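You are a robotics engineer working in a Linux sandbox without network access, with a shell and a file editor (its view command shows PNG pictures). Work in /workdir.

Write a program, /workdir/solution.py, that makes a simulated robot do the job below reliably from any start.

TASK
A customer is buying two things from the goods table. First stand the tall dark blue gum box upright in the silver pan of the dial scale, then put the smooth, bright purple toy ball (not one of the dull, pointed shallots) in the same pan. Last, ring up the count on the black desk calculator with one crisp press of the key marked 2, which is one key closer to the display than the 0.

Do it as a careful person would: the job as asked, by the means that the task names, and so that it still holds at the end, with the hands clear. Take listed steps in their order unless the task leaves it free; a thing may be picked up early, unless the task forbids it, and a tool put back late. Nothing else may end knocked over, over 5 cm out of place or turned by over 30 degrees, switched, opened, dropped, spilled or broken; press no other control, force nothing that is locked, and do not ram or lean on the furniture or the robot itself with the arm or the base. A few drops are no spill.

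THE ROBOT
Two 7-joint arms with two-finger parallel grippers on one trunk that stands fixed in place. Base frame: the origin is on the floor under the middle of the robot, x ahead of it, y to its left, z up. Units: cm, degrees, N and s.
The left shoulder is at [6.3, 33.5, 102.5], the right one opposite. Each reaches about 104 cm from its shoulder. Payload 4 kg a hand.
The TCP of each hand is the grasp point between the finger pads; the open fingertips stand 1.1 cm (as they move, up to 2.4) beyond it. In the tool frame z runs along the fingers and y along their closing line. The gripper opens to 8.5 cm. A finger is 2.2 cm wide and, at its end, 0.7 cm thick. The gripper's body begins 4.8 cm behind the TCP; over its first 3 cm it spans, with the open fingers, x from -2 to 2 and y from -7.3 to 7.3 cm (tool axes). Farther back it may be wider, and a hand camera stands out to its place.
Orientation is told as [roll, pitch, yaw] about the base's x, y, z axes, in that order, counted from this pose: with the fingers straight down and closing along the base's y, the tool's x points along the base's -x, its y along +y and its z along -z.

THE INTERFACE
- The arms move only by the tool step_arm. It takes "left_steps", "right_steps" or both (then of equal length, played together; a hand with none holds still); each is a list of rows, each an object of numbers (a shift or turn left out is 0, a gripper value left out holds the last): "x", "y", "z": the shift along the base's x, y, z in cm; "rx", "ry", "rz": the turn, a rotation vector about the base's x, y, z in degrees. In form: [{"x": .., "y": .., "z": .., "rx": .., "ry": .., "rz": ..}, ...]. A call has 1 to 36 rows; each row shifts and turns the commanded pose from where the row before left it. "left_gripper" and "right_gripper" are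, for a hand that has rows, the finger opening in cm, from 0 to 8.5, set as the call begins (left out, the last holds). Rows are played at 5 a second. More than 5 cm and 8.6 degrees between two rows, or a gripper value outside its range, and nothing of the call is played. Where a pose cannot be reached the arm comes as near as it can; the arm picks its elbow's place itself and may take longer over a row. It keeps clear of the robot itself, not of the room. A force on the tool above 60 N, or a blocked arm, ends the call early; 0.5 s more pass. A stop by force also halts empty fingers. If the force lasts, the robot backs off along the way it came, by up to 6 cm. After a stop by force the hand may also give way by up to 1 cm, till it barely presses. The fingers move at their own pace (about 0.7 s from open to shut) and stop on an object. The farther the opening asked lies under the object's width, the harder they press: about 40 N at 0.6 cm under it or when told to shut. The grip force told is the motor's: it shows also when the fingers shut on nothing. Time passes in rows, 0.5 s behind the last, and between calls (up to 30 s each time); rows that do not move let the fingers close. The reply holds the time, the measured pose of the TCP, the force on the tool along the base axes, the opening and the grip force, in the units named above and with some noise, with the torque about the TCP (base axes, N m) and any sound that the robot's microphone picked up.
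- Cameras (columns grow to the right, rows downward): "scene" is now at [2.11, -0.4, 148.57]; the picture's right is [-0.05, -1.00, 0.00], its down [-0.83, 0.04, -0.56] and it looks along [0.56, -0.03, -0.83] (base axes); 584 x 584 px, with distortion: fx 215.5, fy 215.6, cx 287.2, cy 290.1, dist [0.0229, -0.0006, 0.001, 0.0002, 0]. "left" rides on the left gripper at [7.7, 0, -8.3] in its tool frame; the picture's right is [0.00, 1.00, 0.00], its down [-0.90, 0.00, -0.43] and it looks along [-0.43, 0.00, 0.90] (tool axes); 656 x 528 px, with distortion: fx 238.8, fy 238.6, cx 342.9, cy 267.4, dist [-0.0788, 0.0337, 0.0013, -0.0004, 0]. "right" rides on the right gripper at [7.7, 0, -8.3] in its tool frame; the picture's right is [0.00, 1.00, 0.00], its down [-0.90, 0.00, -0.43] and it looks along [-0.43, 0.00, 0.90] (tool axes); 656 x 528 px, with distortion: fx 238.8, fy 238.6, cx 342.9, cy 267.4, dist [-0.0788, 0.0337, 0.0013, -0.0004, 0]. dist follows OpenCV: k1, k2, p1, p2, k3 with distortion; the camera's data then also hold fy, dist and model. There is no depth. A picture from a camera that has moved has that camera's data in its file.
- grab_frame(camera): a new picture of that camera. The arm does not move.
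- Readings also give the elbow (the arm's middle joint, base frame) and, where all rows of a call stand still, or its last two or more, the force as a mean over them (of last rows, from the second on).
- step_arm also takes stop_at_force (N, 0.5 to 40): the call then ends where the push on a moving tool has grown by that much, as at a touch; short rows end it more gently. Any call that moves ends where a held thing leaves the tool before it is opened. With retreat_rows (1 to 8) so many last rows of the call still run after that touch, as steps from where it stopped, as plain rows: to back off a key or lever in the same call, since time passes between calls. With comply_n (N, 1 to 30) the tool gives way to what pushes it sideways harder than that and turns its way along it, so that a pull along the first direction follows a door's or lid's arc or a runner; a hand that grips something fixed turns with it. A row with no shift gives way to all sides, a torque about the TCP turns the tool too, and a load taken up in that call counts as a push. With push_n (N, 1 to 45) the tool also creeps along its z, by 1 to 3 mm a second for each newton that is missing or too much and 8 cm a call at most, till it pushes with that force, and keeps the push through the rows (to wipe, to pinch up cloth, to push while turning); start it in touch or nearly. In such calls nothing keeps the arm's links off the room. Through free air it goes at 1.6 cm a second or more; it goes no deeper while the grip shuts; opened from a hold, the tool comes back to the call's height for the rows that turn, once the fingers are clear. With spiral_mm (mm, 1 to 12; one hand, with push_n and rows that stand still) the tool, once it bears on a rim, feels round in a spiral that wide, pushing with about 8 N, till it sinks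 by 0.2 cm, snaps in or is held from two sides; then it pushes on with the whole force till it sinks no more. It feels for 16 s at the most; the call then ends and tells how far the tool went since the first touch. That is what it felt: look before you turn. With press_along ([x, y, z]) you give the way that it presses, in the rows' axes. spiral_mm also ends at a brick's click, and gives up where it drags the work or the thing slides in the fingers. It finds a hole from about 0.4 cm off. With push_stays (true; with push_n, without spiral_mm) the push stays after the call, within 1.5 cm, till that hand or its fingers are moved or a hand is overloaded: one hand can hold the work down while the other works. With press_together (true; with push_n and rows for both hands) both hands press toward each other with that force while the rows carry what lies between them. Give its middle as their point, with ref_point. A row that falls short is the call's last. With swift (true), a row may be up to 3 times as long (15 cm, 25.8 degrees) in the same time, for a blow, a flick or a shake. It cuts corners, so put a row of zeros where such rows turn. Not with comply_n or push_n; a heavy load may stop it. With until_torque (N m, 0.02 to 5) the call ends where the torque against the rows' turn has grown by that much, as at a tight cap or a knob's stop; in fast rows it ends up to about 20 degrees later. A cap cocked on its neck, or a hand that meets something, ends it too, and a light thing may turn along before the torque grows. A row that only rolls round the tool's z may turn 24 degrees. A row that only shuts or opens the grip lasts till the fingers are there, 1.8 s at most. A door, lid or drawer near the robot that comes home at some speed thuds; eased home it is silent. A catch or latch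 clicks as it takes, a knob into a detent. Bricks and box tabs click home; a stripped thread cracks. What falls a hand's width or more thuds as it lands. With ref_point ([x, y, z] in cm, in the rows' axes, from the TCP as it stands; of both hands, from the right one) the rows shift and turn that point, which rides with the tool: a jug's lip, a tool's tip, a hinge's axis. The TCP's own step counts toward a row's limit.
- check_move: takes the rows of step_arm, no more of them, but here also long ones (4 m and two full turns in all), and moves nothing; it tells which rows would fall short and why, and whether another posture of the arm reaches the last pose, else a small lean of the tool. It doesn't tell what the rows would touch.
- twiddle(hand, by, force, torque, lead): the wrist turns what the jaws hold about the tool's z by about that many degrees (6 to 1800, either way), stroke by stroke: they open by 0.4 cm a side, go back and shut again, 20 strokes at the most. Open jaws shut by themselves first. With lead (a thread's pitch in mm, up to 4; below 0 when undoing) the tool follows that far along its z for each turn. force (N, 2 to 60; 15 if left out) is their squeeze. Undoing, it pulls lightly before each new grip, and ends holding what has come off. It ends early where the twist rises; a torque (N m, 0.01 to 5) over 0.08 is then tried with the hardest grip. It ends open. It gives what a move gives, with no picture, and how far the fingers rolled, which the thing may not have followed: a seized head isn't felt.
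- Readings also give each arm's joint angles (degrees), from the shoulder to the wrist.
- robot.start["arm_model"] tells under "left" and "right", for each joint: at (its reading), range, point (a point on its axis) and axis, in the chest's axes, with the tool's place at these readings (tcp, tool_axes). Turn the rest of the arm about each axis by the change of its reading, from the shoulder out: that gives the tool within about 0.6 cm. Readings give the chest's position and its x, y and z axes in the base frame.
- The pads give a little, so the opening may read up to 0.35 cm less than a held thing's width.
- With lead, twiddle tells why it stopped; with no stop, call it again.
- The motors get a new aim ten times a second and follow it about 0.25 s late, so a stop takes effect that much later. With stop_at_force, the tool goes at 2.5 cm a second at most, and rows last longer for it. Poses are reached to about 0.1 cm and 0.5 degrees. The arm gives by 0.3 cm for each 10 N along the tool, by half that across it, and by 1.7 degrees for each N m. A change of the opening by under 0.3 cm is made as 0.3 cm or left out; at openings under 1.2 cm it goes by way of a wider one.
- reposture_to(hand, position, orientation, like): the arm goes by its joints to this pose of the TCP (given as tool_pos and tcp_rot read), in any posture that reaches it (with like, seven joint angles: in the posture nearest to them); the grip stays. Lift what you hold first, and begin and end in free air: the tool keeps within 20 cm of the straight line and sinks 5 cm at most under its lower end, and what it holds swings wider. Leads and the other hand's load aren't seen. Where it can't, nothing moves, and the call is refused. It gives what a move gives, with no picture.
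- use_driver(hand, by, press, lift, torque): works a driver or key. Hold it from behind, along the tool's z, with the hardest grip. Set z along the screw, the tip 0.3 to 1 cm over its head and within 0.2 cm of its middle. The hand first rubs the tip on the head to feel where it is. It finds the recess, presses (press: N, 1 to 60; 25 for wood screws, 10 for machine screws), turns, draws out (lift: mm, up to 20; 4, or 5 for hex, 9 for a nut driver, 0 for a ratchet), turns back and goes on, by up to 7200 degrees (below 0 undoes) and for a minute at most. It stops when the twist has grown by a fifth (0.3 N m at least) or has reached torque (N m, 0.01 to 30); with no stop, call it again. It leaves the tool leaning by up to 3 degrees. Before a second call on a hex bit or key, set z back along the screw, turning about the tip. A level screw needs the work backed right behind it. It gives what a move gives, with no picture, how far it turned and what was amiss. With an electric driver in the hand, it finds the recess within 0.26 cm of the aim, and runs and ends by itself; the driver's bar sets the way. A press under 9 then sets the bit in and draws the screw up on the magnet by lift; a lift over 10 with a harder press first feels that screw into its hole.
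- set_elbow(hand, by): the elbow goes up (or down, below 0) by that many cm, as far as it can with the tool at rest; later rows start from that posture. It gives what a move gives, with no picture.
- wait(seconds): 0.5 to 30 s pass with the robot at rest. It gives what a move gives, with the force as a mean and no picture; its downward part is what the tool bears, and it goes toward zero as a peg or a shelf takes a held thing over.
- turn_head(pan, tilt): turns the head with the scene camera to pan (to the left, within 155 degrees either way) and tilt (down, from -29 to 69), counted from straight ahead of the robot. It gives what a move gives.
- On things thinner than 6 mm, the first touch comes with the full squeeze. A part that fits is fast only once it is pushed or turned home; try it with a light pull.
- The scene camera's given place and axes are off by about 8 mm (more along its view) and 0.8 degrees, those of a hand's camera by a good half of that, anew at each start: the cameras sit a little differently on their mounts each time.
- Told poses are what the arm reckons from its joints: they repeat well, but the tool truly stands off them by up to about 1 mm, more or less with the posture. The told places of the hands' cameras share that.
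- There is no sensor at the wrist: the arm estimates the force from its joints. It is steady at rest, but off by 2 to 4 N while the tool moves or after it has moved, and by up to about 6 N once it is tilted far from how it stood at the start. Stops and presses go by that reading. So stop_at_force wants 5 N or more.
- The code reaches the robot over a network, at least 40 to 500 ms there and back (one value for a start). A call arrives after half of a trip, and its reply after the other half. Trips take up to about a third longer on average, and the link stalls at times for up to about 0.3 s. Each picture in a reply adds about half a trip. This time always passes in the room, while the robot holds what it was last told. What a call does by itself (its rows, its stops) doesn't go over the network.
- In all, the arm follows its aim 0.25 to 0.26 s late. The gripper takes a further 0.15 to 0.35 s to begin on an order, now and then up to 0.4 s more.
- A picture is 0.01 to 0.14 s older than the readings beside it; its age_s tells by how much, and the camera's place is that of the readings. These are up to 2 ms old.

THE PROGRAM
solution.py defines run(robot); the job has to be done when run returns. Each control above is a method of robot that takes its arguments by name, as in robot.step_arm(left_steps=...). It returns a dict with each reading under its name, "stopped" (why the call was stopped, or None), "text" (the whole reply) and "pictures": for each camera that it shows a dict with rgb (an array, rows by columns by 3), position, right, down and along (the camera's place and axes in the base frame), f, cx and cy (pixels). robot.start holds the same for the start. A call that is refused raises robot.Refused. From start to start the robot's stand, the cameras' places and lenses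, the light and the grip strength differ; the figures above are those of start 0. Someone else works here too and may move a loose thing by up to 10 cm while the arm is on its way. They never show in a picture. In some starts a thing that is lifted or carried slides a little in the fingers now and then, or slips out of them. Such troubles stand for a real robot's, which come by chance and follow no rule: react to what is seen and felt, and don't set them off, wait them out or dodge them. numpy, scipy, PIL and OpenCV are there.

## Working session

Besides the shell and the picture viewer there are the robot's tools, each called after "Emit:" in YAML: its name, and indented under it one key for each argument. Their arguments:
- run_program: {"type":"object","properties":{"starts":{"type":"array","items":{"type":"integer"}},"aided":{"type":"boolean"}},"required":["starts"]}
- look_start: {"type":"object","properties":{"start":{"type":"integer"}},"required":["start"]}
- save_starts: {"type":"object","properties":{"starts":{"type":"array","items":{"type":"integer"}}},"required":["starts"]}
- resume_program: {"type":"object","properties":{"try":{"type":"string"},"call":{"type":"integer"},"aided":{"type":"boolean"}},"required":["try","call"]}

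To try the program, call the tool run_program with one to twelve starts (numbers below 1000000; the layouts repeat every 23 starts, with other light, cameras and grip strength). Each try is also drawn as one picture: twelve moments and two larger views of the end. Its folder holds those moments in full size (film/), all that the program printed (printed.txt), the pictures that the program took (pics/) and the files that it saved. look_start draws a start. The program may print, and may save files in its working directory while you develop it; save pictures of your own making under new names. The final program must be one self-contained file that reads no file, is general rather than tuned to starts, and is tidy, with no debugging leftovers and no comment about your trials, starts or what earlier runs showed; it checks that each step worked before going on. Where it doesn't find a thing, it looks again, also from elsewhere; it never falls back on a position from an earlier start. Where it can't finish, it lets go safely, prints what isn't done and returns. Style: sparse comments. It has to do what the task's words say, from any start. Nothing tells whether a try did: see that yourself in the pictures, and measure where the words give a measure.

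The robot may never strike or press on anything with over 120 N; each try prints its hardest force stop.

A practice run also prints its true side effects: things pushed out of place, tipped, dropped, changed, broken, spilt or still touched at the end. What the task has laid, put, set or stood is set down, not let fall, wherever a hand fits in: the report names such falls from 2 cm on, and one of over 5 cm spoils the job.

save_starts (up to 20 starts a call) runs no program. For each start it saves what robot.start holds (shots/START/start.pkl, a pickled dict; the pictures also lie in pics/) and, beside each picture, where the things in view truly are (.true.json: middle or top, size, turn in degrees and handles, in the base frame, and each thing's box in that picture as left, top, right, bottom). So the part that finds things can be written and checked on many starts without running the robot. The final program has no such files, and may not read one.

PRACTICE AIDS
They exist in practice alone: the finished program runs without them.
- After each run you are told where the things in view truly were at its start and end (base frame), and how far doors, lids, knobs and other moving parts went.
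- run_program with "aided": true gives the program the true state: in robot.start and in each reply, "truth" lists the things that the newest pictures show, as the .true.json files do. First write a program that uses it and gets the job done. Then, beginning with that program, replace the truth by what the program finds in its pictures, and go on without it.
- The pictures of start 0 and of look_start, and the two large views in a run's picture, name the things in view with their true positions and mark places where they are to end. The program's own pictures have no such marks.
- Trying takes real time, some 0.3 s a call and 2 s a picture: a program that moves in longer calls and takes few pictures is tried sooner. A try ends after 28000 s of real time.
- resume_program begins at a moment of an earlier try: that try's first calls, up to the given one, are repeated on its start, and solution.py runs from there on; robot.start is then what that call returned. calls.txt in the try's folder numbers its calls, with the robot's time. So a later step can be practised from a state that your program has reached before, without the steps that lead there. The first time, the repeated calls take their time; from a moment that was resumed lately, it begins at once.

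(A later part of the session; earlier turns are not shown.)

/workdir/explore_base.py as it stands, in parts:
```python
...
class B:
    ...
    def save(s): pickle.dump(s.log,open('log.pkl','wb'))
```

```bash
cd /workdir && cat src/p0.py src/p1.py src/p2.py
```

```text
"""Stand the gum box in the scale pan, lay the toy ball beside it, then press 2 on the calculator.

The hand cameras calibrate themselves on a survey of the table, which also gives a stereo map of
all that is in the way. Things are located by fitting their outlines to the pictures.
Units: cm, degrees and N, in the base frame.
"""
from contextlib import suppress
from copy import copy
from dataclasses import dataclass
from functools import cached_property
from itertools import combinations, cycle, islice, product
from typing import NamedTuple

import cv2
import numpy as np
from scipy.optimize import least_squares
from scipy.spatial import cKDTree
from scipy.spatial.transform import Rotation

BOX_HALF = np.array([4.25, 2.4, 8.25])
BALL_RADIUS = 1.7
KEY_PITCH = np.array([2.83, 2.89])
KEY_HALF = 1.22
KEY_HEIGHT = 2.0
KEY_CROWN = 0.25  # a key's top above its outline
KEY_DEPTHS = (0.9, 1.2, 1.5)  # the key's travel and the give of the arm, for each attempt
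DISPLAY_MIDDLE = np.array([1.41, 9.5, 0.0])  # from key 2; y runs toward the display
WORK_HEIGHTS = np.arange(45.0, 108.0, 0.5)

HANDS = ("left", "right")
SHOULDERS = {"left": np.array([6.3, 33.5, 102.5]), "right": np.array([6.3, -33.5, 102.5])}
WRIST_LENGTH = 31.0
FOLDED_SPAN, EASY_SPANS = 26.0, (32.0, 69.0)  # from shoulder to wrist
CAMERA_PLACE = np.array([7.7, 0.0, -8.3])
ELBOW_OUT = [-75, 40, -60, 95, -30, 60, 100]  # joint angles that leave the wrist the most play
WIDE_OPEN = 8.5
SQUEEZE = 0.38  # cm under a thing's width: it holds, and doesn't crush a carton

# Tool poses as x, y, z, azimuth, tilt and roll. The half rolls bring the cameras on top.
HALF_ROLLS = {"left": (38, 30, 112, 0, 5, -90), "right": (44, -28, 112, 0, 5, 90)}
RESTS = {"left": (56, 28, 110, 0, 15), "right": (48, -48, 109, 0, 15)}
VIEWPOINTS = {
    "right": [(46, -36, 106, 15, 22), (42, -27, 110, 5, 10), (42, -16, 106, 10, 20), (56, -6, 108, 20, 30),
              (69, -15, 110, 10, 28), (60, -24, 108, 5, 22), (51, -29, 110, 5, 12)],
    "left": [(39, 10, 112, -15, 10), (46, 4, 108, -25, 22), (62, -4, 108, -30, 32), (72, 14, 106, -15, 30),
             (58, 28, 108, -5, 25)],
}
SURVEY_SHIFTS = [(0, 0, 0), (-2, -5, 1), (1, 4, 2)]
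RETRIES = 4

UP = np.array([0.0, 0.0, 1.0])
TOOL_DOWN = np.diag([-1.0, 1.0, -1.0])


class Unfinished(Exception):
    """The job cannot go on."""


class Setback(Unfinished):
    """This attempt has failed, but another may succeed."""


# ---------------------------------------------------------------- geometry

class Pose(NamedTuple):
    """A place and its axes (as columns), or a batch of them."""
    place: np.ndarray
    axes: np.ndarray

    def points(self, local):
        return self.place[..., None, :] + local @ np.swapaxes(self.axes, -1, -2)

    def local(self, points):
        return (points - self.place[..., None, :]) @ self.axes

    def shifted(self, by):
        return Pose(self.place + by, self.axes)

    def backed(self, by):
        return self.shifted(-by * self.axes[..., 2])

    def then(self, other):
        return Pose(self.place + other.place @ self.axes.T, self.axes @ other.axes)

    def inverse(self):
        return Pose(-self.place @ self.axes, self.axes.T)


def unit(vectors):
    return vectors / np.linalg.norm(vectors, axis=-1, keepdims=True)


def turn(rotation_vector):
    return Rotation.from_rotvec(rotation_vector, degrees=True).as_matrix()


def heading(azimuth):
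    angle = np.radians(azimuth)
    return np.stack([np.cos(angle), np.sin(angle), np.zeros_like(angle)], -1)


def azimuth_of(vector):
    return np.degrees(np.arctan2(vector[1], vector[0]))


def leaning(azimuth, tilt, roll=180):
    """Tool axes with the fingers `tilt` off straight down toward `azimuth`; the camera is on top."""
    return turn(azimuth * UP) @ turn([0, -tilt, 0]) @ TOOL_DOWN @ turn(roll * UP)


def tool_pose(x, y, z, *angles):
    return Pose(np.array([x, y, z], float), leaning(*angles))


def batch(poses):
    return Pose(*map(np.array, zip(*poses)))


def difference(start, goal):
    """The shift and the rotation vector that lead from one pose to the other."""
    return goal.place - start.place, Rotation.from_matrix(goal.axes @ start.axes.T).as_rotvec(degrees=True)


def apart(one, two):
    return np.linalg.norm(one.place - two.place)


def nudged(pose, change):
    """The pose after shifts and turns (six numbers, or rows of them) in its own axes."""
    return pose.then(Pose(change[..., :3], turn(change[..., 3:])))


def fingertip_reach(opening):
    return np.sqrt(5.7 ** 2 - (opening / 2 - 0.6) ** 2) - 3.28


def gripper_spheres(opening):
    """Rows of x, y, z and radius in the tool frame."""
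    tip, pad, knee = fingertip_reach(opening), opening / 2, 5.4 + 0.1 * opening
    quarter = [(0.8, pad + 0.33, tip - back, 0.35) for back in (0.33, 0.8, 1.75, 2.2)]
    quarter += [(0, pad + 0.33, tip - 0.33, 0.35), (0.5, pad + 0.62, tip - 1.3, 0.63),
                (0.5, pad + 0.65, tip - 2.6, 0.65), (0.75, pad + 2.2, tip - 4.3, 0.8), (1.2, pad + 0.9, tip - 4.2, 0.75),
                (0.6, (pad + 2.2 + knee) / 2, (tip - 11.5) / 2, 0.85), (0.6, knee, -7.2, 0.9), (0.6, 4.2, -7.8, 0.9),
                (1.3, (pad + 1.9) / 2, (tip - 11.8) / 2, 0.7), (1, 1, -6, 1.2), (0, 2, -8.3, 2.2)]
    return np.unique([(i * x, j * y, z, r) for x, y, z, r in quarter for i in (1, -1) for j in (1, -1)], axis=0)


def hand_spheres(opening):
    """The gripper with its camera and the wrist."""
    half = [(2.4, 0, -11.2, 1.6), (-2.4, 0, -11.2, 1.6), (0, 2.4, -11.2, 1.6), (-4.2, 0.7, -9, 1.25),
            (-4.2, 0.7, -11, 1.25), (8.5, 0, -9.7, 2.0), (5.5, 0, -11.5, 0.9), (7, 1.1, -14.7, 1.6),
            (7, 3.2, -14.7, 1.6), (4.5, 2.7, -14.7, 1.6), (0, 0, -12.5, 4.0), (0, 0, -16, 4.1), (0, 0, -20, 4.2),
            (0, 0, -24, 4.6), (0, 0, -28, 5.0), (0, 0, -32, 5.5)]
    wrist = np.unique([(x, j * y, z, r) for x, y, z, r in half for j in (1, -1)], axis=0)
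    return np.vstack([gripper_spheres(opening), wrist])


# ---------------------------------------------------------------- pictures

def ramp(values, low, high):
    return np.clip((values - low) / (high - low), 0, 1)


def colour_field(rgb, name):
    """How well each pixel fits the named colour, from 0 to 1."""
    red, green, blue = cv2.split(rgb)
    total = red + green + blue + 15
    bluish = (blue - red) / total
    if name == "dark blue":
        muted = ramp((red + 2) / (blue + 2), 0.22, 0.42) * ramp(total, 520, 220)
        return muted * ramp(bluish, -0.1, 0.17) * ramp((2 * green - red - blue) / total, 0.1, 0.03)
    if name == "purple":
        purplish = (np.minimum(red, blue) - green) / (total + 100)
        return ramp(purplish, 0.0, 0.11) * ramp(bluish, -0.05, 0.11) * ramp(bluish, 0.47, 0.32)
    if name == "green":
        return ramp((green - np.maximum(red, blue)) / total, 0.0, 0.07)
    if name == "orange":
        return ramp(-bluish, 0.17, 0.37) * ramp((green - blue) / total, 0.05, 0.14)
    return np.log(total) / np.log(780)


class View:
    """An undistorted picture from a hand camera."""

    def __init__(self, hand, picture, tool, opening, mount_error=(0,) * 6, tint=1.0):
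        self.hand, self.tool, self.opening, self.tint = hand, tool, opening, tint
        self.focal = np.array([picture["f"], picture.get("fy", picture["f"])])
        self.centre = np.array([picture["cx"], picture["cy"]])
        lens = np.array([[self.focal[0], 0, self.centre[0]], [0, self.focal[1], self.centre[1]], [0, 0, 1]])
        self.rgb = cv2.undistort(picture["rgb"], lens, np.array(picture.get("dist", np.zeros(5)), float))
        axes = np.column_stack([picture["right"], picture["down"], picture["along"]])
        self.told = Pose(np.array(picture["position"], float), Rotation.from_matrix(axes).as_matrix())
        self.correct(np.array(mount_error, float))

    def correct(self, mount_error):
        self.pose = nudged(self.told, mount_error)
        self.fields = {}
        self.free = np.zeros(self.rgb.shape[:2], np.uint8)
        self.free[8:-8, 12:-12] = 1
        spheres = gripper_spheres(self.opening)
        centres = self.tool.points(spheres[:, :3])
        radii = self.focal[0] * (spheres[:, 3] + 0.45) / self.pose.local(centres)[:, 2]
        for u, v, radius in zip(*self.project(centres), radii):
            cv2.circle(self.free, (int(u), int(v)), int(radius), 0, -1)
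        self.free[int(self.centre[1] + 0.65 * self.focal[1]):] = 0

    def project(self, points):
        x, y, z = np.moveaxis((points - self.pose.place) @ self.pose.axes, -1, 0)
        z = np.maximum(z, 0.01)
        return self.centre[0] + self.focal[0] * x / z, self.centre[1] + self.focal[1] * y / z

    def sights(self, pixels):
        """Directions through pixels, in the camera's axes."""
        flat = (pixels - self.centre) / self.focal
        return np.concatenate([flat, np.ones_like(flat[..., :1])], -1)

    def rays(self, pixels):
        return self.sights(pixels) @ self.pose.axes.T

    def masked(self, image):
        image[self.free == 0] = np.nan
        return image

    def field(self, name):
        """A colour field, or the smoothed picture for "tone"; NaN where the gripper hides the scene."""
        if name not in self.fields:
            rgb = cv2.GaussianBlur(np.float32(self.rgb / self.tint), (0, 0), 0.9)
            self.fields[name] = self.masked(np.sqrt(rgb) if name == "tone" else np.float32(colour_field(rgb, name)))
        return self.fields[name]

    def sample(self, name, points):
        """The field where points (rows by columns by 3) appear."""
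        return read(self.field(name), *self.project(points))

    @cached_property
    def features(self):
        grey = cv2.cvtColor(self.rgb, cv2.COLOR_RGB2GRAY) / 255
        sift = cv2.SIFT_create(1200, contrastThreshold=0.015, enable_precise_upscale=True)
        keys, marks = sift.detectAndCompute(np.uint8(255 * grey ** 0.7), self.free)
        if len(keys) < 2:
            return np.zeros((2, 3)), np.zeros((2, 128))
        return self.sights(np.array([key.pt for key in keys])), np.sqrt(marks / marks.sum(1, keepdims=True))


def read(image, u, v):
    return cv2.remap(image, np.float32(u), np.float32(v), cv2.INTER_LINEAR, borderValue=(np.nan,) * 3)


def tint_of(views):
    """A camera's colour cast, from the whitest tenth of what it sees."""
    pixels = np.vstack([cv2.blur(view.rgb, (4, 4))[::4, ::4].reshape(-1, 3) for view in views])
    pixels = pixels[pixels.max(1) < 245]
    whites = pixels[pixels.min(1) > np.percentile(pixels.min(1), 90)]
    return np.median(whites / whites.mean(1, keepdims=True), axis=0)


def matched_features(views):
    pairs = []
    for first, second in combinations(views, 2):
        likeness = first.features[1] @ second.features[1].T
        match = likeness.argmax(1)
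        rival, best = np.partition(likeness, -2, axis=1)[:, -2:].T
        good = (likeness.argmax(0)[match] == np.arange(len(match))) & (1 - best < 0.6 * (1 - rival))
        if good.sum() >= 8 and apart(first.told, second.told) > 5:
            pairs.append((first, first.features[0][good], second, second.features[0][match[good]]))
    return pairs


def mount_errors(views, pairs, expected, firmness):
    """Each camera's shift and turn on its mount: those that make the rays of matched features meet."""
    def misses(errors):
        poses = {view: nudged(view.told, errors.reshape(2, 6)[HANDS.index(view.hand)]) for view in views}
        pixels = [np.tile(firmness * (errors.reshape(2, 6) - expected), 20).ravel()]
        for first, a, second, b in pairs:
            one, two = poses[first], poses[second]
            essential = one.axes.T @ np.cross(np.eye(3), one.place - two.place) @ two.axes
            lines = np.hstack([(a @ essential)[:, :2], (b @ essential.T)[:, :2]])
            pixels.append(first.focal[0] * np.sum(a @ essential * b, 1) / np.linalg.norm(lines, axis=1))
        return np.concatenate(pixels)

    errors = expected.ravel()
    for tolerance in (3.0, 1.0, 0.4):
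        errors = least_squares(misses, errors, loss="cauchy", f_scale=tolerance).x
    for view in views:
        view.correct(errors.reshape(2, 6)[HANDS.index(view.hand)])
    return errors.reshape(2, 6)


def edge_pixels(view, count=8000):
    tone = view.field("tone")
    across, down = (np.nan_to_num(np.abs(cv2.Sobel(tone, -1, *order)).sum(2)) for order in ((1, 0), (0, 1)))
    strength = np.hypot(across, down) * cv2.erode(view.free, np.ones((9, 9), np.uint8))
    crest = [(strength >= np.roll(strength, 1, axis)) & (strength > np.roll(strength, -1, axis)) for axis in (1, 0)]
    rows, columns = np.nonzero(np.where(across > down, *crest))
    keep = (columns + rows // 2) % 2 == 0
    pixels = np.column_stack([columns, rows])[keep]
    pixels = pixels[unit(view.rays(pixels))[:, 2] < -0.3]
    return pixels[np.argsort(-strength[pixels[:, 1], pixels[:, 0]])[:count]]


def edge_points(view, others, heights):
    """The view's edges in space: each at the height where its patch agrees best with the other views."""
    def normalised(patches):
        patches = patches.reshape(len(patches), -1)
        level = patches @ averaging
        patches = patches - np.tile(level, 9)
        return patches / np.sqrt(np.einsum("ij,ij->i", patches, patches) + 0.3)[:, None], level

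    averaging = np.tile(np.eye(3, dtype=np.float32), (9, 1)) / 9
    pixels = edge_pixels(view)[:, None] + np.array(list(product((-2, 0, 2), repeat=2)))
    patch, level = normalised(view.field("tone")[pixels[..., 1], pixels[..., 0]])
    rays = view.rays(pixels)
    rays /= rays[..., 2:]
    agreement = np.zeros((len(others), len(heights), len(pixels)), np.float32)
    for other, scores in zip(others, agreement):
        origin = np.float32((view.pose.place - other.pose.place) @ other.pose.axes)[:, None, None]
        slope = np.float32(np.moveaxis(rays @ other.pose.axes, -1, 0)).copy()
        (fx, fy), (cx, cy) = np.float32(other.focal), np.float32(other.centre)
        for k, height in enumerate(heights):
            x, y, z = origin + slope * np.float32(height - view.pose.place[2])
            z = np.maximum(z, 0.01)
            seen, seen_level = normalised(read(other.field("tone"), cx + fx * x / z, cy + fy * y / z))
            scores[k] = np.einsum("ij,ij->i", patch, seen) - 0.05 * np.abs(level - seen_level).sum(1)
    scores = np.sort(np.nan_to_num(agreement, copy=False), axis=0)[-3:].mean(0)
    peak = np.clip(scores.argmax(0), 1, len(heights) - 2)
    below, best, above = (scores[peak + k, np.arange(len(peak))] for k in (-1, 0, 1))
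    between = (above - below) / np.maximum(4 * best - 2 * (above + below), 1e-6)
    found = heights[peak] + between * (heights[1] - heights[0])
    rival = np.where(np.abs(heights[:, None] - found) > 2.5, scores, 0).max(0)
    sure = (best > 0.7) & (best > rival + 0.05) & (best >= np.maximum(below, above))
    return (view.pose.place + rays[:, 4] * (found - view.pose.place[2])[:, None])[sure]


class Survey(NamedTuple):
    views: list
    cloud: np.ndarray


def point_cloud(views, heights):
< truncated lines 340-366 >
    """How clearly the picture changes across the edge points, from 0 to 1."""
    step = np.linalg.norm(contrast(view, "tone", edges, outward, margin), axis=-1)
    return step / (step + 2)


class Thing:
    """A known shape. `score` tells how well a batch of poses fits one view."""
    name = colour = None
    spot = np.zeros(3)  # a point of that colour, in the thing's own axes
    yaws = (0,)
    spread = (0.7, 0.7, 0.7, 0, 0, 0)
    enough = 0.3  # the rating from which it counts as seen
    opening = 0.0  # of the fingers that approach it

    def __init__(self):
        self.pose = None
        self.random = np.random.default_rng(0)

    def score(self, view, poses, margin):
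        raise NotImplementedError

    def rate(self, views, poses, margin):
        return np.sort([self.score(view, poses, margin) for view in views], axis=0)[-4:].mean(0)

    def fit(self, views, guess, spread, rounds=16, count=200):
        """Cross-entropy search around a guess, from coarse to fine. Gives the pose and its rating."""
        mean, scatter = np.zeros(6), np.diag(np.array(spread, float))
        for margin in np.geomspace(np.clip(0.7 * max(spread[:3]), 0.1, 1.4), 0.02, rounds):
            changes = mean + self.random.standard_normal((count, len(scatter))) @ scatter
            elite = changes[np.argsort(-self.rate(views, nudged(guess, changes), margin))[:count // 8]]
            mean = elite.mean(0)
            scatter = np.vstack([(elite - mean) / np.sqrt(len(elite)), 0.5 * scatter[:len(elite)]])
        return nudged(guess, mean), self.rate(views, nudged(guess, mean[None]), 0.2)[0]

    def candidates(self, views, levels):
        """Places along the rays of the colour's blobs."""
        places = [np.zeros((1, 3))]
        for view in views:
            mask = cv2.morphologyEx(np.uint8(view.field(self.colour) > 0.5), cv2.MORPH_OPEN, np.ones((3, 3), np.uint8))
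            _, _, stats, middles = cv2.connectedComponentsWithStats(mask)
            for ray in view.rays(middles[1 + np.argsort(-stats[1:, cv2.CC_STAT_AREA])[:12]]):
                if ray[2] < -0.2:
                    places.append(view.pose.place + np.outer(WORK_HEIGHTS - view.pose.place[2], ray / ray[2]))
        return thinned(np.vstack(places), 0.8)

    def find(self, survey, levels):
        """Searches the whole table; `levels` are the heights that things can stand on. Tells whether it is found."""
        views = survey.views
        spots = self.candidates(views, levels)
        spots = spots[sum(view.sample(self.colour, spots[:, None])[:, 0] > 0.4 for view in views) >= 3]
        guesses, ratings = [], []
        for yaw in self.yaws if len(spots) else ():
            axes = turn(yaw * UP)
            places = spots - axes @ self.spot
            guesses += [Pose(place, axes) for place in places]
            ratings += list(self.rate(views, Pose(places, np.tile(axes, (len(places), 1, 1))), 1.0))
        seeds = []
        for k in np.argsort(ratings)[::-1]:
            if len(seeds) < 6 and sum(apart(guesses[k], seed) < 12 for seed in seeds) < 2:
                seeds.append(guesses[k])
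        fits = [self.fit(views, seed, self.spread) for seed in seeds]
        fits = [fit for fit, seed in zip(fits, seeds) if apart(fit[0], seed) < 4]
        return self.adopt(*max(fits, key=lambda fit: fit[1], default=(None, 0)))

    def follow(self, views, spread, half_hidden=False):
        """Looks for it near its last pose. Tells whether it is there."""
        pose, rating = self.fit(views, self.pose, spread)
        return self.adopt(pose, 2 * rating if half_hidden else rating)

    def adopt(self, pose, rating):
        if rating >= self.enough:
            self.pose = pose
        return rating >= self.enough


def thinned(points, cell):
    return points[np.unique(np.floor(points / cell).astype(int), axis=0, return_index=True)[1]]


def box_edges():
    """Points along a box's twelve edges, with each one's direction and its two faces' normals."""
    rows = []
    for axis, one, two in product(range(3), (1, -1), (1, -1)):
        along, first, second = np.roll(np.eye(3), -axis, axis=0) * [[1], [one], [two]]
        for share in np.linspace(-0.85, 0.85, 4 + int(BOX_HALF[axis] / 2)):
            rows.append(((along * share + first + second) * BOX_HALF, along, first, second))
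    return np.moveaxis(np.array(rows), 1, 0)


class Box(Thing):
    name, colour = "gum box", "dark blue"
    yaws = range(0, 180, 30)
    spread = (2.0, 2.0, 0.8, 0, 0, 15)
    enough = 0.55
    width, height = 2 * BOX_HALF[1:]
    opening, room = 7.0, 1.2
    body = np.array(list(product(np.linspace(-1, 1, 4), (-1, 1), np.linspace(-1, 1, 7)))) * BOX_HALF
    padding = 0.0
    points, along, first, second = box_edges()
    inside = np.array(list(product((-0.6, 0, 0.6), (-0.5, 0.5), (-0.5, 0, 0.5, 0.85)))) * BOX_HALF

    def candidates(self, views, levels):
        heights = np.add(levels or WORK_HEIGHTS[::16], self.height / 2)
        return np.array(list(product(np.arange(30, 110, 2.0), np.arange(-70, 70, 2.0), heights)))

    def score(self, view, poses, margin):
        sight = unit(self.points - poses.local(view.pose.place[None]))
        outline = np.sum(sight * self.first, -1) * np.sum(sight * self.second, -1) < 0
        outward = unit(np.cross(self.along, sight))
        outward *= np.sign(np.sum(outward * (self.first + self.second), -1, keepdims=True))
        edges, outward = poses.points(self.points), outward @ np.swapaxes(poses.axes, 1, 2)
        steps = contrast(view, self.colour, edges, outward, margin) + sharpness(view, edges, outward, margin)
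        filled = np.nan_to_num(view.sample(self.colour, poses.points(self.inside)), nan=0.5).mean(1)
        return filled * np.sum(steps * outline, 1) / np.maximum(outline.sum(1), 1)

    def distance(self, points):
        beyond = np.abs((points - self.pose.place) @ self.pose.axes) - BOX_HALF
        return np.linalg.norm(np.maximum(beyond, 0), axis=-1) + np.minimum(beyond.max(-1), 0)

    def covers(self, points):
        return self.distance(points) < 2.6

    def tilt(self):
        return np.degrees(np.arccos(min(self.pose.axes[2, 2], 1.0)))


class Ball(Thing):
    name, colour = "toy ball", "purple"
    enough = 0.35
    width = height = 2 * BALL_RADIUS
    opening, room = 4.3, 2.5
    body, padding = np.zeros((1, 3)), BALL_RADIUS

    def distance(self, points):
        return np.linalg.norm(points - self.pose.place, axis=-1) - BALL_RADIUS

    def covers(self, points):
        return self.distance(points) < 0.6

    def score(self, view, poses, margin):
        sight = poses.place - view.pose.place
        across = unit(np.cross(sight, view.pose.axes[:, 0]))
        ring = heading(np.arange(0, 360, 12))[:, :2] @ np.stack([across, unit(np.cross(sight, across))], 1)
        radius = BALL_RADIUS / np.sqrt(np.maximum(1 - BALL_RADIUS ** 2 / np.sum(sight ** 2, 1), 0.1))
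        outline = poses.place[:, None] + ring * radius[:, None, None]
        purple = contrast(view, self.colour, outline, ring, margin).mean(1)
        return np.sqrt(np.maximum(purple, 0)) * sharpness(view, outline, ring, margin).mean(1)


def key_place(column, row):
    """From key 2: columns count to the right, rows toward the display."""
    return np.array([*(KEY_PITCH * (column, row)), 0.0])


class Keypad(Thing):
    """Its pose is the top of key 2. The row below holds the orange C, the 0 and the green equals key."""
    name, colour = "calculator", "green"
    spot = key_place(1, -1)
    yaws = range(0, 360, 10)
    spread = (0.4, 0.4, 0.5, 0, 0, 4)
    enough = 0.35
    sides = heading(np.arange(0, 360, 90))
    outward = np.tile(sides, (16, 1))
    borders = np.repeat([key_place(*key) for key in product(range(-1, 3), repeat=2)], 4, axis=0) + KEY_HALF * outward

    def score(self, view, poses, margin):
        green, orange = (view.sample(colour, poses.points(key_place(column, -1) + 0.7 * self.sides)).mean(1)
                         for colour, column in (("green", 1), ("orange", -1)))
        marks = np.nan_to_num(green) * np.nan_to_num(orange, nan=0.5)
        outward = self.outward @ np.swapaxes(poses.axes, 1, 2)
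        grid = contrast(view, "light", poses.points(self.borders), outward, 0.08).mean(1)
        return np.sqrt(np.minimum(marks, 0.5)) * (0.2 + 12 * grid)

    def floor(self):
        return self.pose.place - KEY_HEIGHT * UP

    def display(self, view):
        """The digits that the display shows; none if it is hidden."""
        down, right = np.mgrid[1.0:-1.0:-0.05, -4.4:4.4:0.05]
        light = view.sample("light", self.pose.points(DISPLAY_MIDDLE + np.stack([right, down, 0 * down], -1)))
        if np.isnan(light).any():
            return ""
        ink = np.uint8(light < (np.median(light) + np.percentile(light, 1)) / 2)
        _, labels, stats, _ = cv2.connectedComponentsWithStats(ink)
        marks = [glyph(labels == k) for k, (x, _, w, h, _) in enumerate(stats) if k and h > 18 and 7 < w < 60 and x > 0]
        return "".join(max("0123456789", key=lambda digit: mark @ drawn(digit)) for mark in marks)


def glyph(mask):
    x, y, w, h = cv2.boundingRect(np.uint8(mask))
    shades = cv2.resize(np.float32(mask[y:y + h, x:x + w]), (12, 20), interpolation=cv2.INTER_AREA).ravel()
    return (shades - shades.mean()) / (shades.std() + 1e-6)


def drawn(digit):
    return glyph(cv2.putText(np.zeros((120, 120), np.uint8), digit, (20, 95), cv2.FONT_HERSHEY_SIMPLEX, 3, 1, 14))


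class Pan(Thing):
    """Its pose is the middle of the rim."""
    name = "scale pan"
    enough = 0.38
    radius = depth = None
    ring = heading(np.arange(0, 360, 5))

    def score(self, view, poses, margin):
        return sharpness(view, poses.place[:, None] + self.radius * self.ring, self.ring, margin).mean(1)

    def find(self, survey, levels):
        """Takes the most complete level ring of a pan's size: well over the table, open, and with a floor."""
        heights = WORK_HEIGHTS[WORK_HEIGHTS > min(levels, default=np.inf) + 14]
        if self.pose:
            heights = self.pose.place[2] + np.arange(-1, 1.5, 0.5)
        cloud, best, depth = survey.cloud, 0.36, None
        for height in heights:
            layer = thinned(cloud[np.abs(cloud[:, 2] - height) < 0.6], 0.5)
            for middle, radius in circles(layer[:, :2], self.random) if len(layer) > 40 else ():
                away, over = np.linalg.norm(cloud[:, :2] - middle, axis=1), cloud[:, 2] - height
                rim = cloud[(np.abs(away - radius) < 0.4) & (np.abs(over) < 0.6)]
                floor = cloud[(away < 0.4 * radius) & (np.abs(over + 5) < 3), 2]
                hollow = len(floor) > 15 + np.sum((away < 0.7 * radius) & (over > -1))
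                share = len(np.unique(azimuth_of((rim[:, :2] - middle).T) // 5)) / 72
                if share > best and (self.depth or hollow):
                    best, depth = share, self.depth or np.median(rim[:, 2]) - np.median(floor)
                    x, y, self.radius = least_squares(
                        lambda c: np.linalg.norm(rim[:, :2] - c[:2], axis=1) - c[2], [*middle, radius]).x
                    self.pose = Pose(np.array([x, y, np.median(rim[:, 2])]), np.eye(3))
        self.depth = self.depth or depth
        return depth is not None

    def covers(self, points):
        offset = points - self.floor()
        return (np.hypot(offset[:, 0], offset[:, 1]) < self.radius + 1.5) & (offset[:, 2] > -2)

    def floor(self):
        return self.pose.place - self.depth * UP

    def distance(self, points):
        """To the bowl, and to the scale's column under it."""
        offset = points - self.pose.place
        flat = np.stack([np.hypot(offset[..., 0], offset[..., 1]), offset[..., 2]], -1)
        profile = np.array([(0, -1), (0.5, -1), (0.69, -0.78), (0.83, -0.42), (0.93, 0), (1.03, 0)])
        profile = np.vstack([profile * (self.radius, self.depth), [(0.5 * self.radius, -60)]])
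        gaps = []
        for start, end in [*zip(profile[:5], profile[1:6]), (profile[1], profile[6])]:
            share = np.clip((flat - start) @ (end - start) / np.sum((end - start) ** 2), 0, 1)
            gaps.append(np.linalg.norm(flat - start - share[..., None] * (end - start), axis=-1))
        return np.min(gaps, axis=0)


def circles(points, random, sizes=(9.0, 14.5)):
    """The few circles through random triples of points that meet the most points."""
    triples = points[random.integers(len(points), size=(3000, 3))]
    chords = triples[:, 1:] - triples[:, :1]
    usable = np.abs(np.linalg.det(chords)) > 10
    reach = np.linalg.solve(chords[usable], np.sum(chords[usable] ** 2, -1, keepdims=True) / 2)[..., 0]
    radii = np.linalg.norm(reach, axis=1)
    sized = (radii > sizes[0]) & (radii < sizes[1])
    middles, radii = (triples[usable, 0] + reach)[sized], radii[sized]
    met = np.sum(np.abs(np.linalg.norm(points - middles[:, None], axis=-1) - radii[:, None]) < 0.3, axis=1)
    return [(middles[k], radii[k]) for k in np.argsort(-met)[:3]]


class Pads(Thing):
    """The gripper's own finger pads. Their pose is the tool's."""

    def score(self, view, poses, margin):
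        tip, inner = fingertip_reach(view.opening) - 0.08, view.opening / 2
        top, bottom, outer, root = 0.86, -1.08, inner + 0.84, tip - 3.53
        lines = [((bottom, inner, tip), (top, inner, tip), (0, -1, 0)),
                 ((bottom, inner, tip), (bottom, inner, root), (-1, 0, 0)),
                 ((top, outer, tip), (top, outer, root), (0, 1, 0)),
                 ((top, inner, tip), (top, outer, tip), (0, 0, 1)),
                 ((top, inner, root), (top, outer, root), (0, 0, 1))]
        edges = np.vstack([np.linspace(start, end, 8)[1:-1] for start, end, _ in lines])
        across = np.repeat([line[2] for line in lines], 6, axis=0)
        edges, across = (np.vstack([rows, rows * (1, -1, 1)]) for rows in (edges, across))
        return sharpness(view, poses.points(edges), across @ view.tool.axes.T, margin).mean(1)


def calibrate(views):
    """Corrects the views; gives each camera's mounting error and tint. The pads fix what features leave loose."""
    pairs = matched_features(views)
    if len(pairs) < len(views):
        raise Unfinished("the pictures have too little in common to calibrate the cameras")
    errors, tints = mount_errors(views, pairs, np.zeros((2, 6)), 0.1), []
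    for hand, error in zip(HANDS, errors):
        own = [view for view in views if view.hand == hand]
        tints.append(tint_of(own))
        for view in own:
            view.tint = tints[-1]
        blend = copy(own[-1])
        blend.rgb, blend.free, blend.fields = np.mean([view.rgb for view in own], 0), np.ones_like(blend.free), {}
        pads, rating = Pads().fit([blend], blend.tool, (0.2, 0.2, 0.3, 0, 0, 0))
        if rating > 0.4:
            error[:3] -= (pads.place - blend.tool.place) @ blend.told.axes
    errors = mount_errors(views, pairs, errors, np.repeat([30, 0.1], 3))
    return dict(zip(HANDS, zip(errors, tints)))
```

```bash
cd /workdir && ls runs/030_start107 runs/030_start107/film runs/030_start107/pics | head -120; sed -n 1,200p runs/030_start107/out.txt | cut -c1-220 | sed -n 1,90p
```

```text
runs/030_start107:
calls.txt
film
film.png
out.txt
pics
printed.txt
rec.pkl
solution.py

runs/030_start107/film:
00_0s.png
01_20s.png
02_32s.png
03_79s.png
04_93s.png
05_113s.png
06_125s.png
07_152s.png
08_185s.png
09_246s.png
10_274s.png
11_330s.png

runs/030_start107/pics:
000_left.json
000_left.png
000_right.json
000_right.png
000_scene.json
000_scene.png
002_left.json
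002_left.png
005_right.json
005_right.png
011_right.json
011_right.png
014_right.json
014_right.png
017_right.json
017_right.png
021_right.json
021_right.png
024_right.json
024_right.png
028_right.json
028_right.png
031_right.json
031_right.png
037_left.json
037_left.png
040_left.json
040_left.png
043_left.json
043_left.png
047_left.json
047_left.png
050_left.json
050_left.png
058_left.json
058_left.png
064_left.json
064_left.png
065_right.json
065_right.png
067_left.json
067_left.png
068_right.json
068_right.png
079_right.json
079_right.png
082_right.json
082_right.png
086_right.json
086_right.png
089_right.json
089_right.png
092_right.json
092_right.png
096_right.json
096_right.png
099_right.json
099_right.png
107_left.json
107_left.png
110_left.json
110_left.png
113_left.json
113_left.png
116_left.json
116_left.png
120_left.json
120_left.png
127_right.json
127_right.png
131_right.json
131_right.png
134_right.json
134_right.png
137_right.json
137_right.png
140_right.json
140_right.png
143_right.json
143_right.png
146_right.json
146_right.png
153_left.json
153_left.png
156_left.json
156_left.png
160_left.json
160_left.png
163_left.json
163_left.png
166_left.json
166_left.png
173_right.json
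173_right.png
176_right.json
  m l 13 [ 38.  29.9 111.9] [ 5 -2  0 95  0 82 84] 8.5 0.0 t 3.2 
  m r 13 [ 44. -28. 112.] [-13   7 -24  86   3  82  78] 8.5 0.2 t 6.7 
LOCATE ['calculator', 'scale pan', 'gum box', 'toy ball']
  m l 13 [ 56.  27.9 110. ] [11 15  6 80  0 69 -6] 8.5 0.0 t 10.2 
  m r 3 [ 44. -28.1 112. ] [-14   7 -24  86   3  82  79] 8.5 0.1 t 11.4 
  m r 11 [ 46. -36. 106.] [-24   0 -12 108 -12  52  33] 8.5 0.1 t 14.3 
  m r 3 [ 42. -27.1 110. ] [-13   0 -23  97   1  72  -5] 8.5 0.0 t 16.0 
  m r 3 [ 42. -15.9 106. ] [ -2   0 -33 106   8  54 -23] 8.5 0.0 t 17.8 
  m r 5 [ 56.1 -6. 108. ] [  5  19 -35  88  26  48 -29] 8.5 0.2 t 19.9 
  m r 4 [ 69. -15. 110.] [  1  30 -30  65  24  60 -20] 8.5 0.1 t 22.4 
  m r 4 [ 60.1 -24. 108. ] [-12  20 -32  83  18  58 -18] 8.5 0.0 t 25.0 
  m r 3 [ 50.9 -29. 110. ] [-21  12 -33  86   8  71  -7] 8.5 0.0 t 26.6 
  m r 5 [ 48.1 -48.1 109. ] [-42  10 -23  89   0  67  20] 8.5 0.1 t 28.4 
  m l 3 [ 56. 28. 110.] [11 15  6 80  0 69 -5] 8.5 0.2 t 29.6 
  m l 7 [ 38.9  9.9 112. ] [ 31   5  -7  88   4  77 -24] 8.5 0.1 t 31.9 
  m l 3 [ 46.1  4.1 108. ] [ 31  10  -8  92   8  56 -18] 8.5 0.1 t 33.6 
  m l 5 [ 62. -4. 108.] [ 29  28  -8  71   9  49 -10] 8.5 0.0 t 35.6 
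  m l 6 [ 72.  13.9 106. ] [13 32 -5 68  4 50 -3] 8.5 0.1 t 37.8 
  m l 5 [ 58.  28. 108.1] [ 3 11 -2 92  1 50 -1] 8.5 0.0 t 40.5 
F Pads 1 0.61 [ 58.  27.9 108.1] tilt 25
F Pads 1 0.63 [ 50.9 -29.1 110. ] tilt 12
A Keypad 0.73 [76.4 27.4 63.5]
A Box 0.91 [76.3 6.7 69.9]
A Ball 0.66 [ 53.6 -10.3 63.5]
  m l 10 [ 56. 28. 110.] [-56  34 -46  92 -42  65 106] 8.5 0.1 t 73.6 
  m r 10 [ 48. -48.1 109. ] [-87  40 -55  90 -31  73 106] 8.5 0.2 t 76.8 
R 54 8 ('left', '[73.6 8.4 72.6]', 'az -33 tilt 62', '[-0.8 0.6 8.5]', 'gap 0.64')
R 9 3 ('left', '[ 67.6 -10.1 98.4]', 'az -33 tilt 62', '[0. 0. 4.]', 'gap 0.00')
  m l 3 [ 56.  28. 109.9] [-56  34 -46  92 -42  65 106] 7.03 0.1 t 78.8 
  m l 11 [72.8 9. 81.2] [-29  95 -81 103 -25 -44 109] 7.03 0.1 t 83.2 
F Box 1 0.85 [76.3 6.6 69.9] tilt 0
F Box 1 0.86 [76.4 6.6 69.7] tilt 0
  m l 19 [73.8 8.3 72.4] [-28 106 -78  97 -14 -41 110] 7.03 0.1 t 88.0 
  m l 3 [73.8 8.3 72.4] [-28 106 -78  97 -15 -40 110] 4.72 17.7 t 90.3 
  m l 5 [73.3 9.2 79.7] [-29  96 -80 102 -24 -43 109] 4.72 18.0 t 93.4 
F Box 2 0.40 [78.1 5.6 68.4] tilt 13
S the gum box slides in the fingers
  m l 9 [73.8 8.5 84.2] [-23  78 -77  94 -60 -41 122] 4.69 18.4 t 96.6 
F Box 2 0.27 [76.6 6.5 66. ] tilt 2
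  m l 13 [74.  8.3 89.2] [-22  72 -78  91 -72 -42 129] 4.69 18.4 t 100.5 
  m l 27 [73.9 8.3 86.4] [-22  75 -77  92 -67 -41 126] 4.69 18.1 t 106.5 stopped in row 27 (left hand): the force on the tool changed by as much as 
  m l 3 [73.9 8.3 86.4] [-22  75 -77  92 -67 -41 126] 7.07 0.0 t 108.2 
  m l 10 [ 56.  28.1 110. ] [-52  32 -40  92 -45  67 108] 7.07 0.1 t 112.8 
LOCATE ['scale pan', 'gum box']
  m r 3 [ 48. -48.1 109. ] [-87  40 -55  90 -31  73 106] 8.5 0.0 t 114.2 
  m r 8 [ 44. -41. 107.1] [-78   0 -54 106 -16  57  45] 8.5 0.0 t 116.9 
  m r 3 [ 40. -32. 111.] [-73  -6 -64  97  -8  75  15] 8.5 0.0 t 118.6 
  m r 3 [ 40. -21.1 107. ] [-62 -18 -62 110 -22  59  16] 8.5 0.0 t 120.4 
  m r 5 [ 54. -10.9 109. ] [-104  -22 -106   93  -34   53   25] 8.5 0.0 t 122.6 
  m r 4 [ 67. -20. 111.] [-135  -34 -113   71  -43   67   27] 8.5 0.1 t 124.8 
  m r 4 [ 57.9 -28.9 109. ] [-131  -25 -107   86  -35   66   31] 8.5 0.1 t 126.9 
  m r 3 [ 49.1 -34. 111. ] [-129  -19 -102   86  -25   78   32] 8.5 0.0 t 128.7 
  m r 10 [ 48.3 -43.9 109.6] [-175  -38  -90   99  -73  117  125] 8.5 0.1 t 132.1  right hand out of reach, approached as far as the arm can: row 8 (row 8: joint 1, 6 at its end (1 is at the shoulder); short by 1.4 cm an
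S the right arm did not reach its pose
U right [-88  41 -58  90 -28  71 104] None
  m l 3 [ 56. 28. 110.] [-52  32 -40  92 -45  67 108] 8.5 0.0 t 138.7 
  m l 10 [ 37.1  5. 113. ] [ 11  11 -43  82  13  81 -39] 8.5 0.0 t 142.6 
  m l 3 [ 43.9 -1. 109. ] [ 15  16 -42  87  24  62 -37] 8.5 0.0 t 144.5 
  m l 5 [ 60.1 -9. 108.9] [ 20  35 -38  65  36  58 -29] 8.5 0.0 t 146.8 
  m l 6 [ 70.  9. 107.1] [  3  35 -36  67  33  55 -26] 8.5 0.1 t 149.2 
  m l 5 [ 55.9 23. 109. ] [-17  13 -38  91  17  54 -20] 8.5 0.1 t 152.2 
A Box 0.36 [70.  2.4 69.4]
  m l 10 [ 56.  27.9 109.9] [-67  60 -90  91   5  52  66] 8.5 0.1 t 174.5 
U left [-63  41 -62  91 -30  59  96] None
  m r 3 [ 48. -47.9 109. ] [-88  41 -58  90 -28  71 104] 8.5 0.0 t 179.1 
  m r 8 [ 47. -32.1 108.1] [-69   2 -65 103  -6  55  22] 8.5 0.2 t 182.7 
  m r 3 [ 43. -23.1 112. ] [-32   5 -53  90   7  76 -16] 8.5 0.1 t 184.7 
  m r 3 [ 43. -12. 107.9] [-15   7 -57  99  18  60 -37] 8.5 0.1 t 186.5 
  m r 5 [ 57.  -1.9 110. ] [  3  27 -51  79  39  59 -40] 8.5 0.0 t 188.6 
  m r 4 [ 70. -11.1 112.1] [  0  37 -47  56  40  70 -29] 8.5 0.1 t 190.5 
  m r 4 [ 61. -20.1 110. ] [-16  26 -52  76  32  67 -31] 8.5 0.0 t 192.4 
  m r 3 [ 52. -24.9 111.9] [-27  19 -55  79  20  78 -22] 8.5 0.0 t 194.1 
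  m r 10 [ 48. -48. 109.] [-93  66 -96  90  10  65  69] 8.5 0.0 t 197.3 
U right [-88  42 -59  90 -28  72 104] None
  m l 3 [ 56. 28. 110.] [-63  41 -62  91 -30  59  96] 8.5 0.0 t 201.3 
  m l 10 [ 40. 14. 114.] [-84 -18 -88  85 -20  84   9] 8.5 0.0 t 204.6 
  m l 3 [ 47.  8.1 110. ] [-92 -22 -99  90 -29  65  21] 8.5 0.1 t 206.3 
  m l 5 [ 63.1  0. 110. ] [-120  -36 -116   70  -48   63   31] 8.5 0.1 t 208.5 
  m l 6 [ 73.  17.9 107.9] [-142  -42 -117   63  -52   67   32] 8.5 0.0 t 210.8 
  m l 5 [ 59.  32.1 110.1] [-133  -25 -104   86  -40   66   38] 8.5 0.1 t 213.1 
A Box 0.45 [70.  2.5 69.3]
  m l 10 [ 56. 28. 110.] [-175  -35 -124   92  -78  109  129] 8.5 0.0 t 246.0 
U left [-62  40 -61  91 -30  59  97] None
  m r 3 [ 48. -48. 109.] [-88  42 -59  90 -28  72 104] 8.5 0.2 t 253.1 
  m r 8 [ 46. -36. 106.] [-71   1 -59 107 -10  52  31] 8.5 0.2 t 256.4 
  m r 3 [ 42. -27. 110.] [-52   3 -64  96   4  72  -8] 8.5 0.0 t 258.7 
  m r 3 [ 42. -16. 106.] [-37   4 -70 106  13  54 -28] 8.5 0.1 t 260.7 
  m r 5 [ 56. -6. 108.] [ -7  24 -56  88  39  53 -39] 8.5 0.1 t 263.3 
  m r 4 [ 69. -15. 110.] [ -7  36 -51  64  40  66 -29] 8.5 0.0 t 265.6 
  m r 4 [ 60.1 -24. 107.9] [-25  26 -56  83  32  62 -28] 8.5 0.0 t 268.6 
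```

```bash
cd /workdir && python -c "
from PIL import Image
d='runs/030_start107/'
ims=[Image.open(d+f).convert('RGB') for f in ['pics/058_left.png','pics/064_left.png','pics/067_left.png','pics/065_right.png','pics/068_right.png','film/05_113s.png']]
W=Image.new('RGB',(656*3,528*2))
for i,im in enumerate(ims): W.paste(im.resize((656,528)),(656*(i%3),528*(i//3)))
W.save('v/a.png')
"; sed -n 58,78p runs/030_start107/calls.txt | cut -c1-250
```

```text
58 97.0 s grab_frame
59 100.5 s step_arm
60 106.5 s step_arm
61 108.2 s step_arm
62 112.8 s step_arm
63 114.2 s step_arm
64 114.5 s check_move
65 116.9 s step_arm
66 117.0 s grab_frame
67 117.4 s check_move
68 118.6 s step_arm
69 118.8 s grab_frame
70 119.2 s check_move
71 120.4 s step_arm
72 120.5 s grab_frame
73 121.0 s check_move
74 122.6 s step_arm
75 122.7 s grab_frame
76 123.1 s check_move
77 124.8 s step_arm
78 125.0 s grab_frame
```

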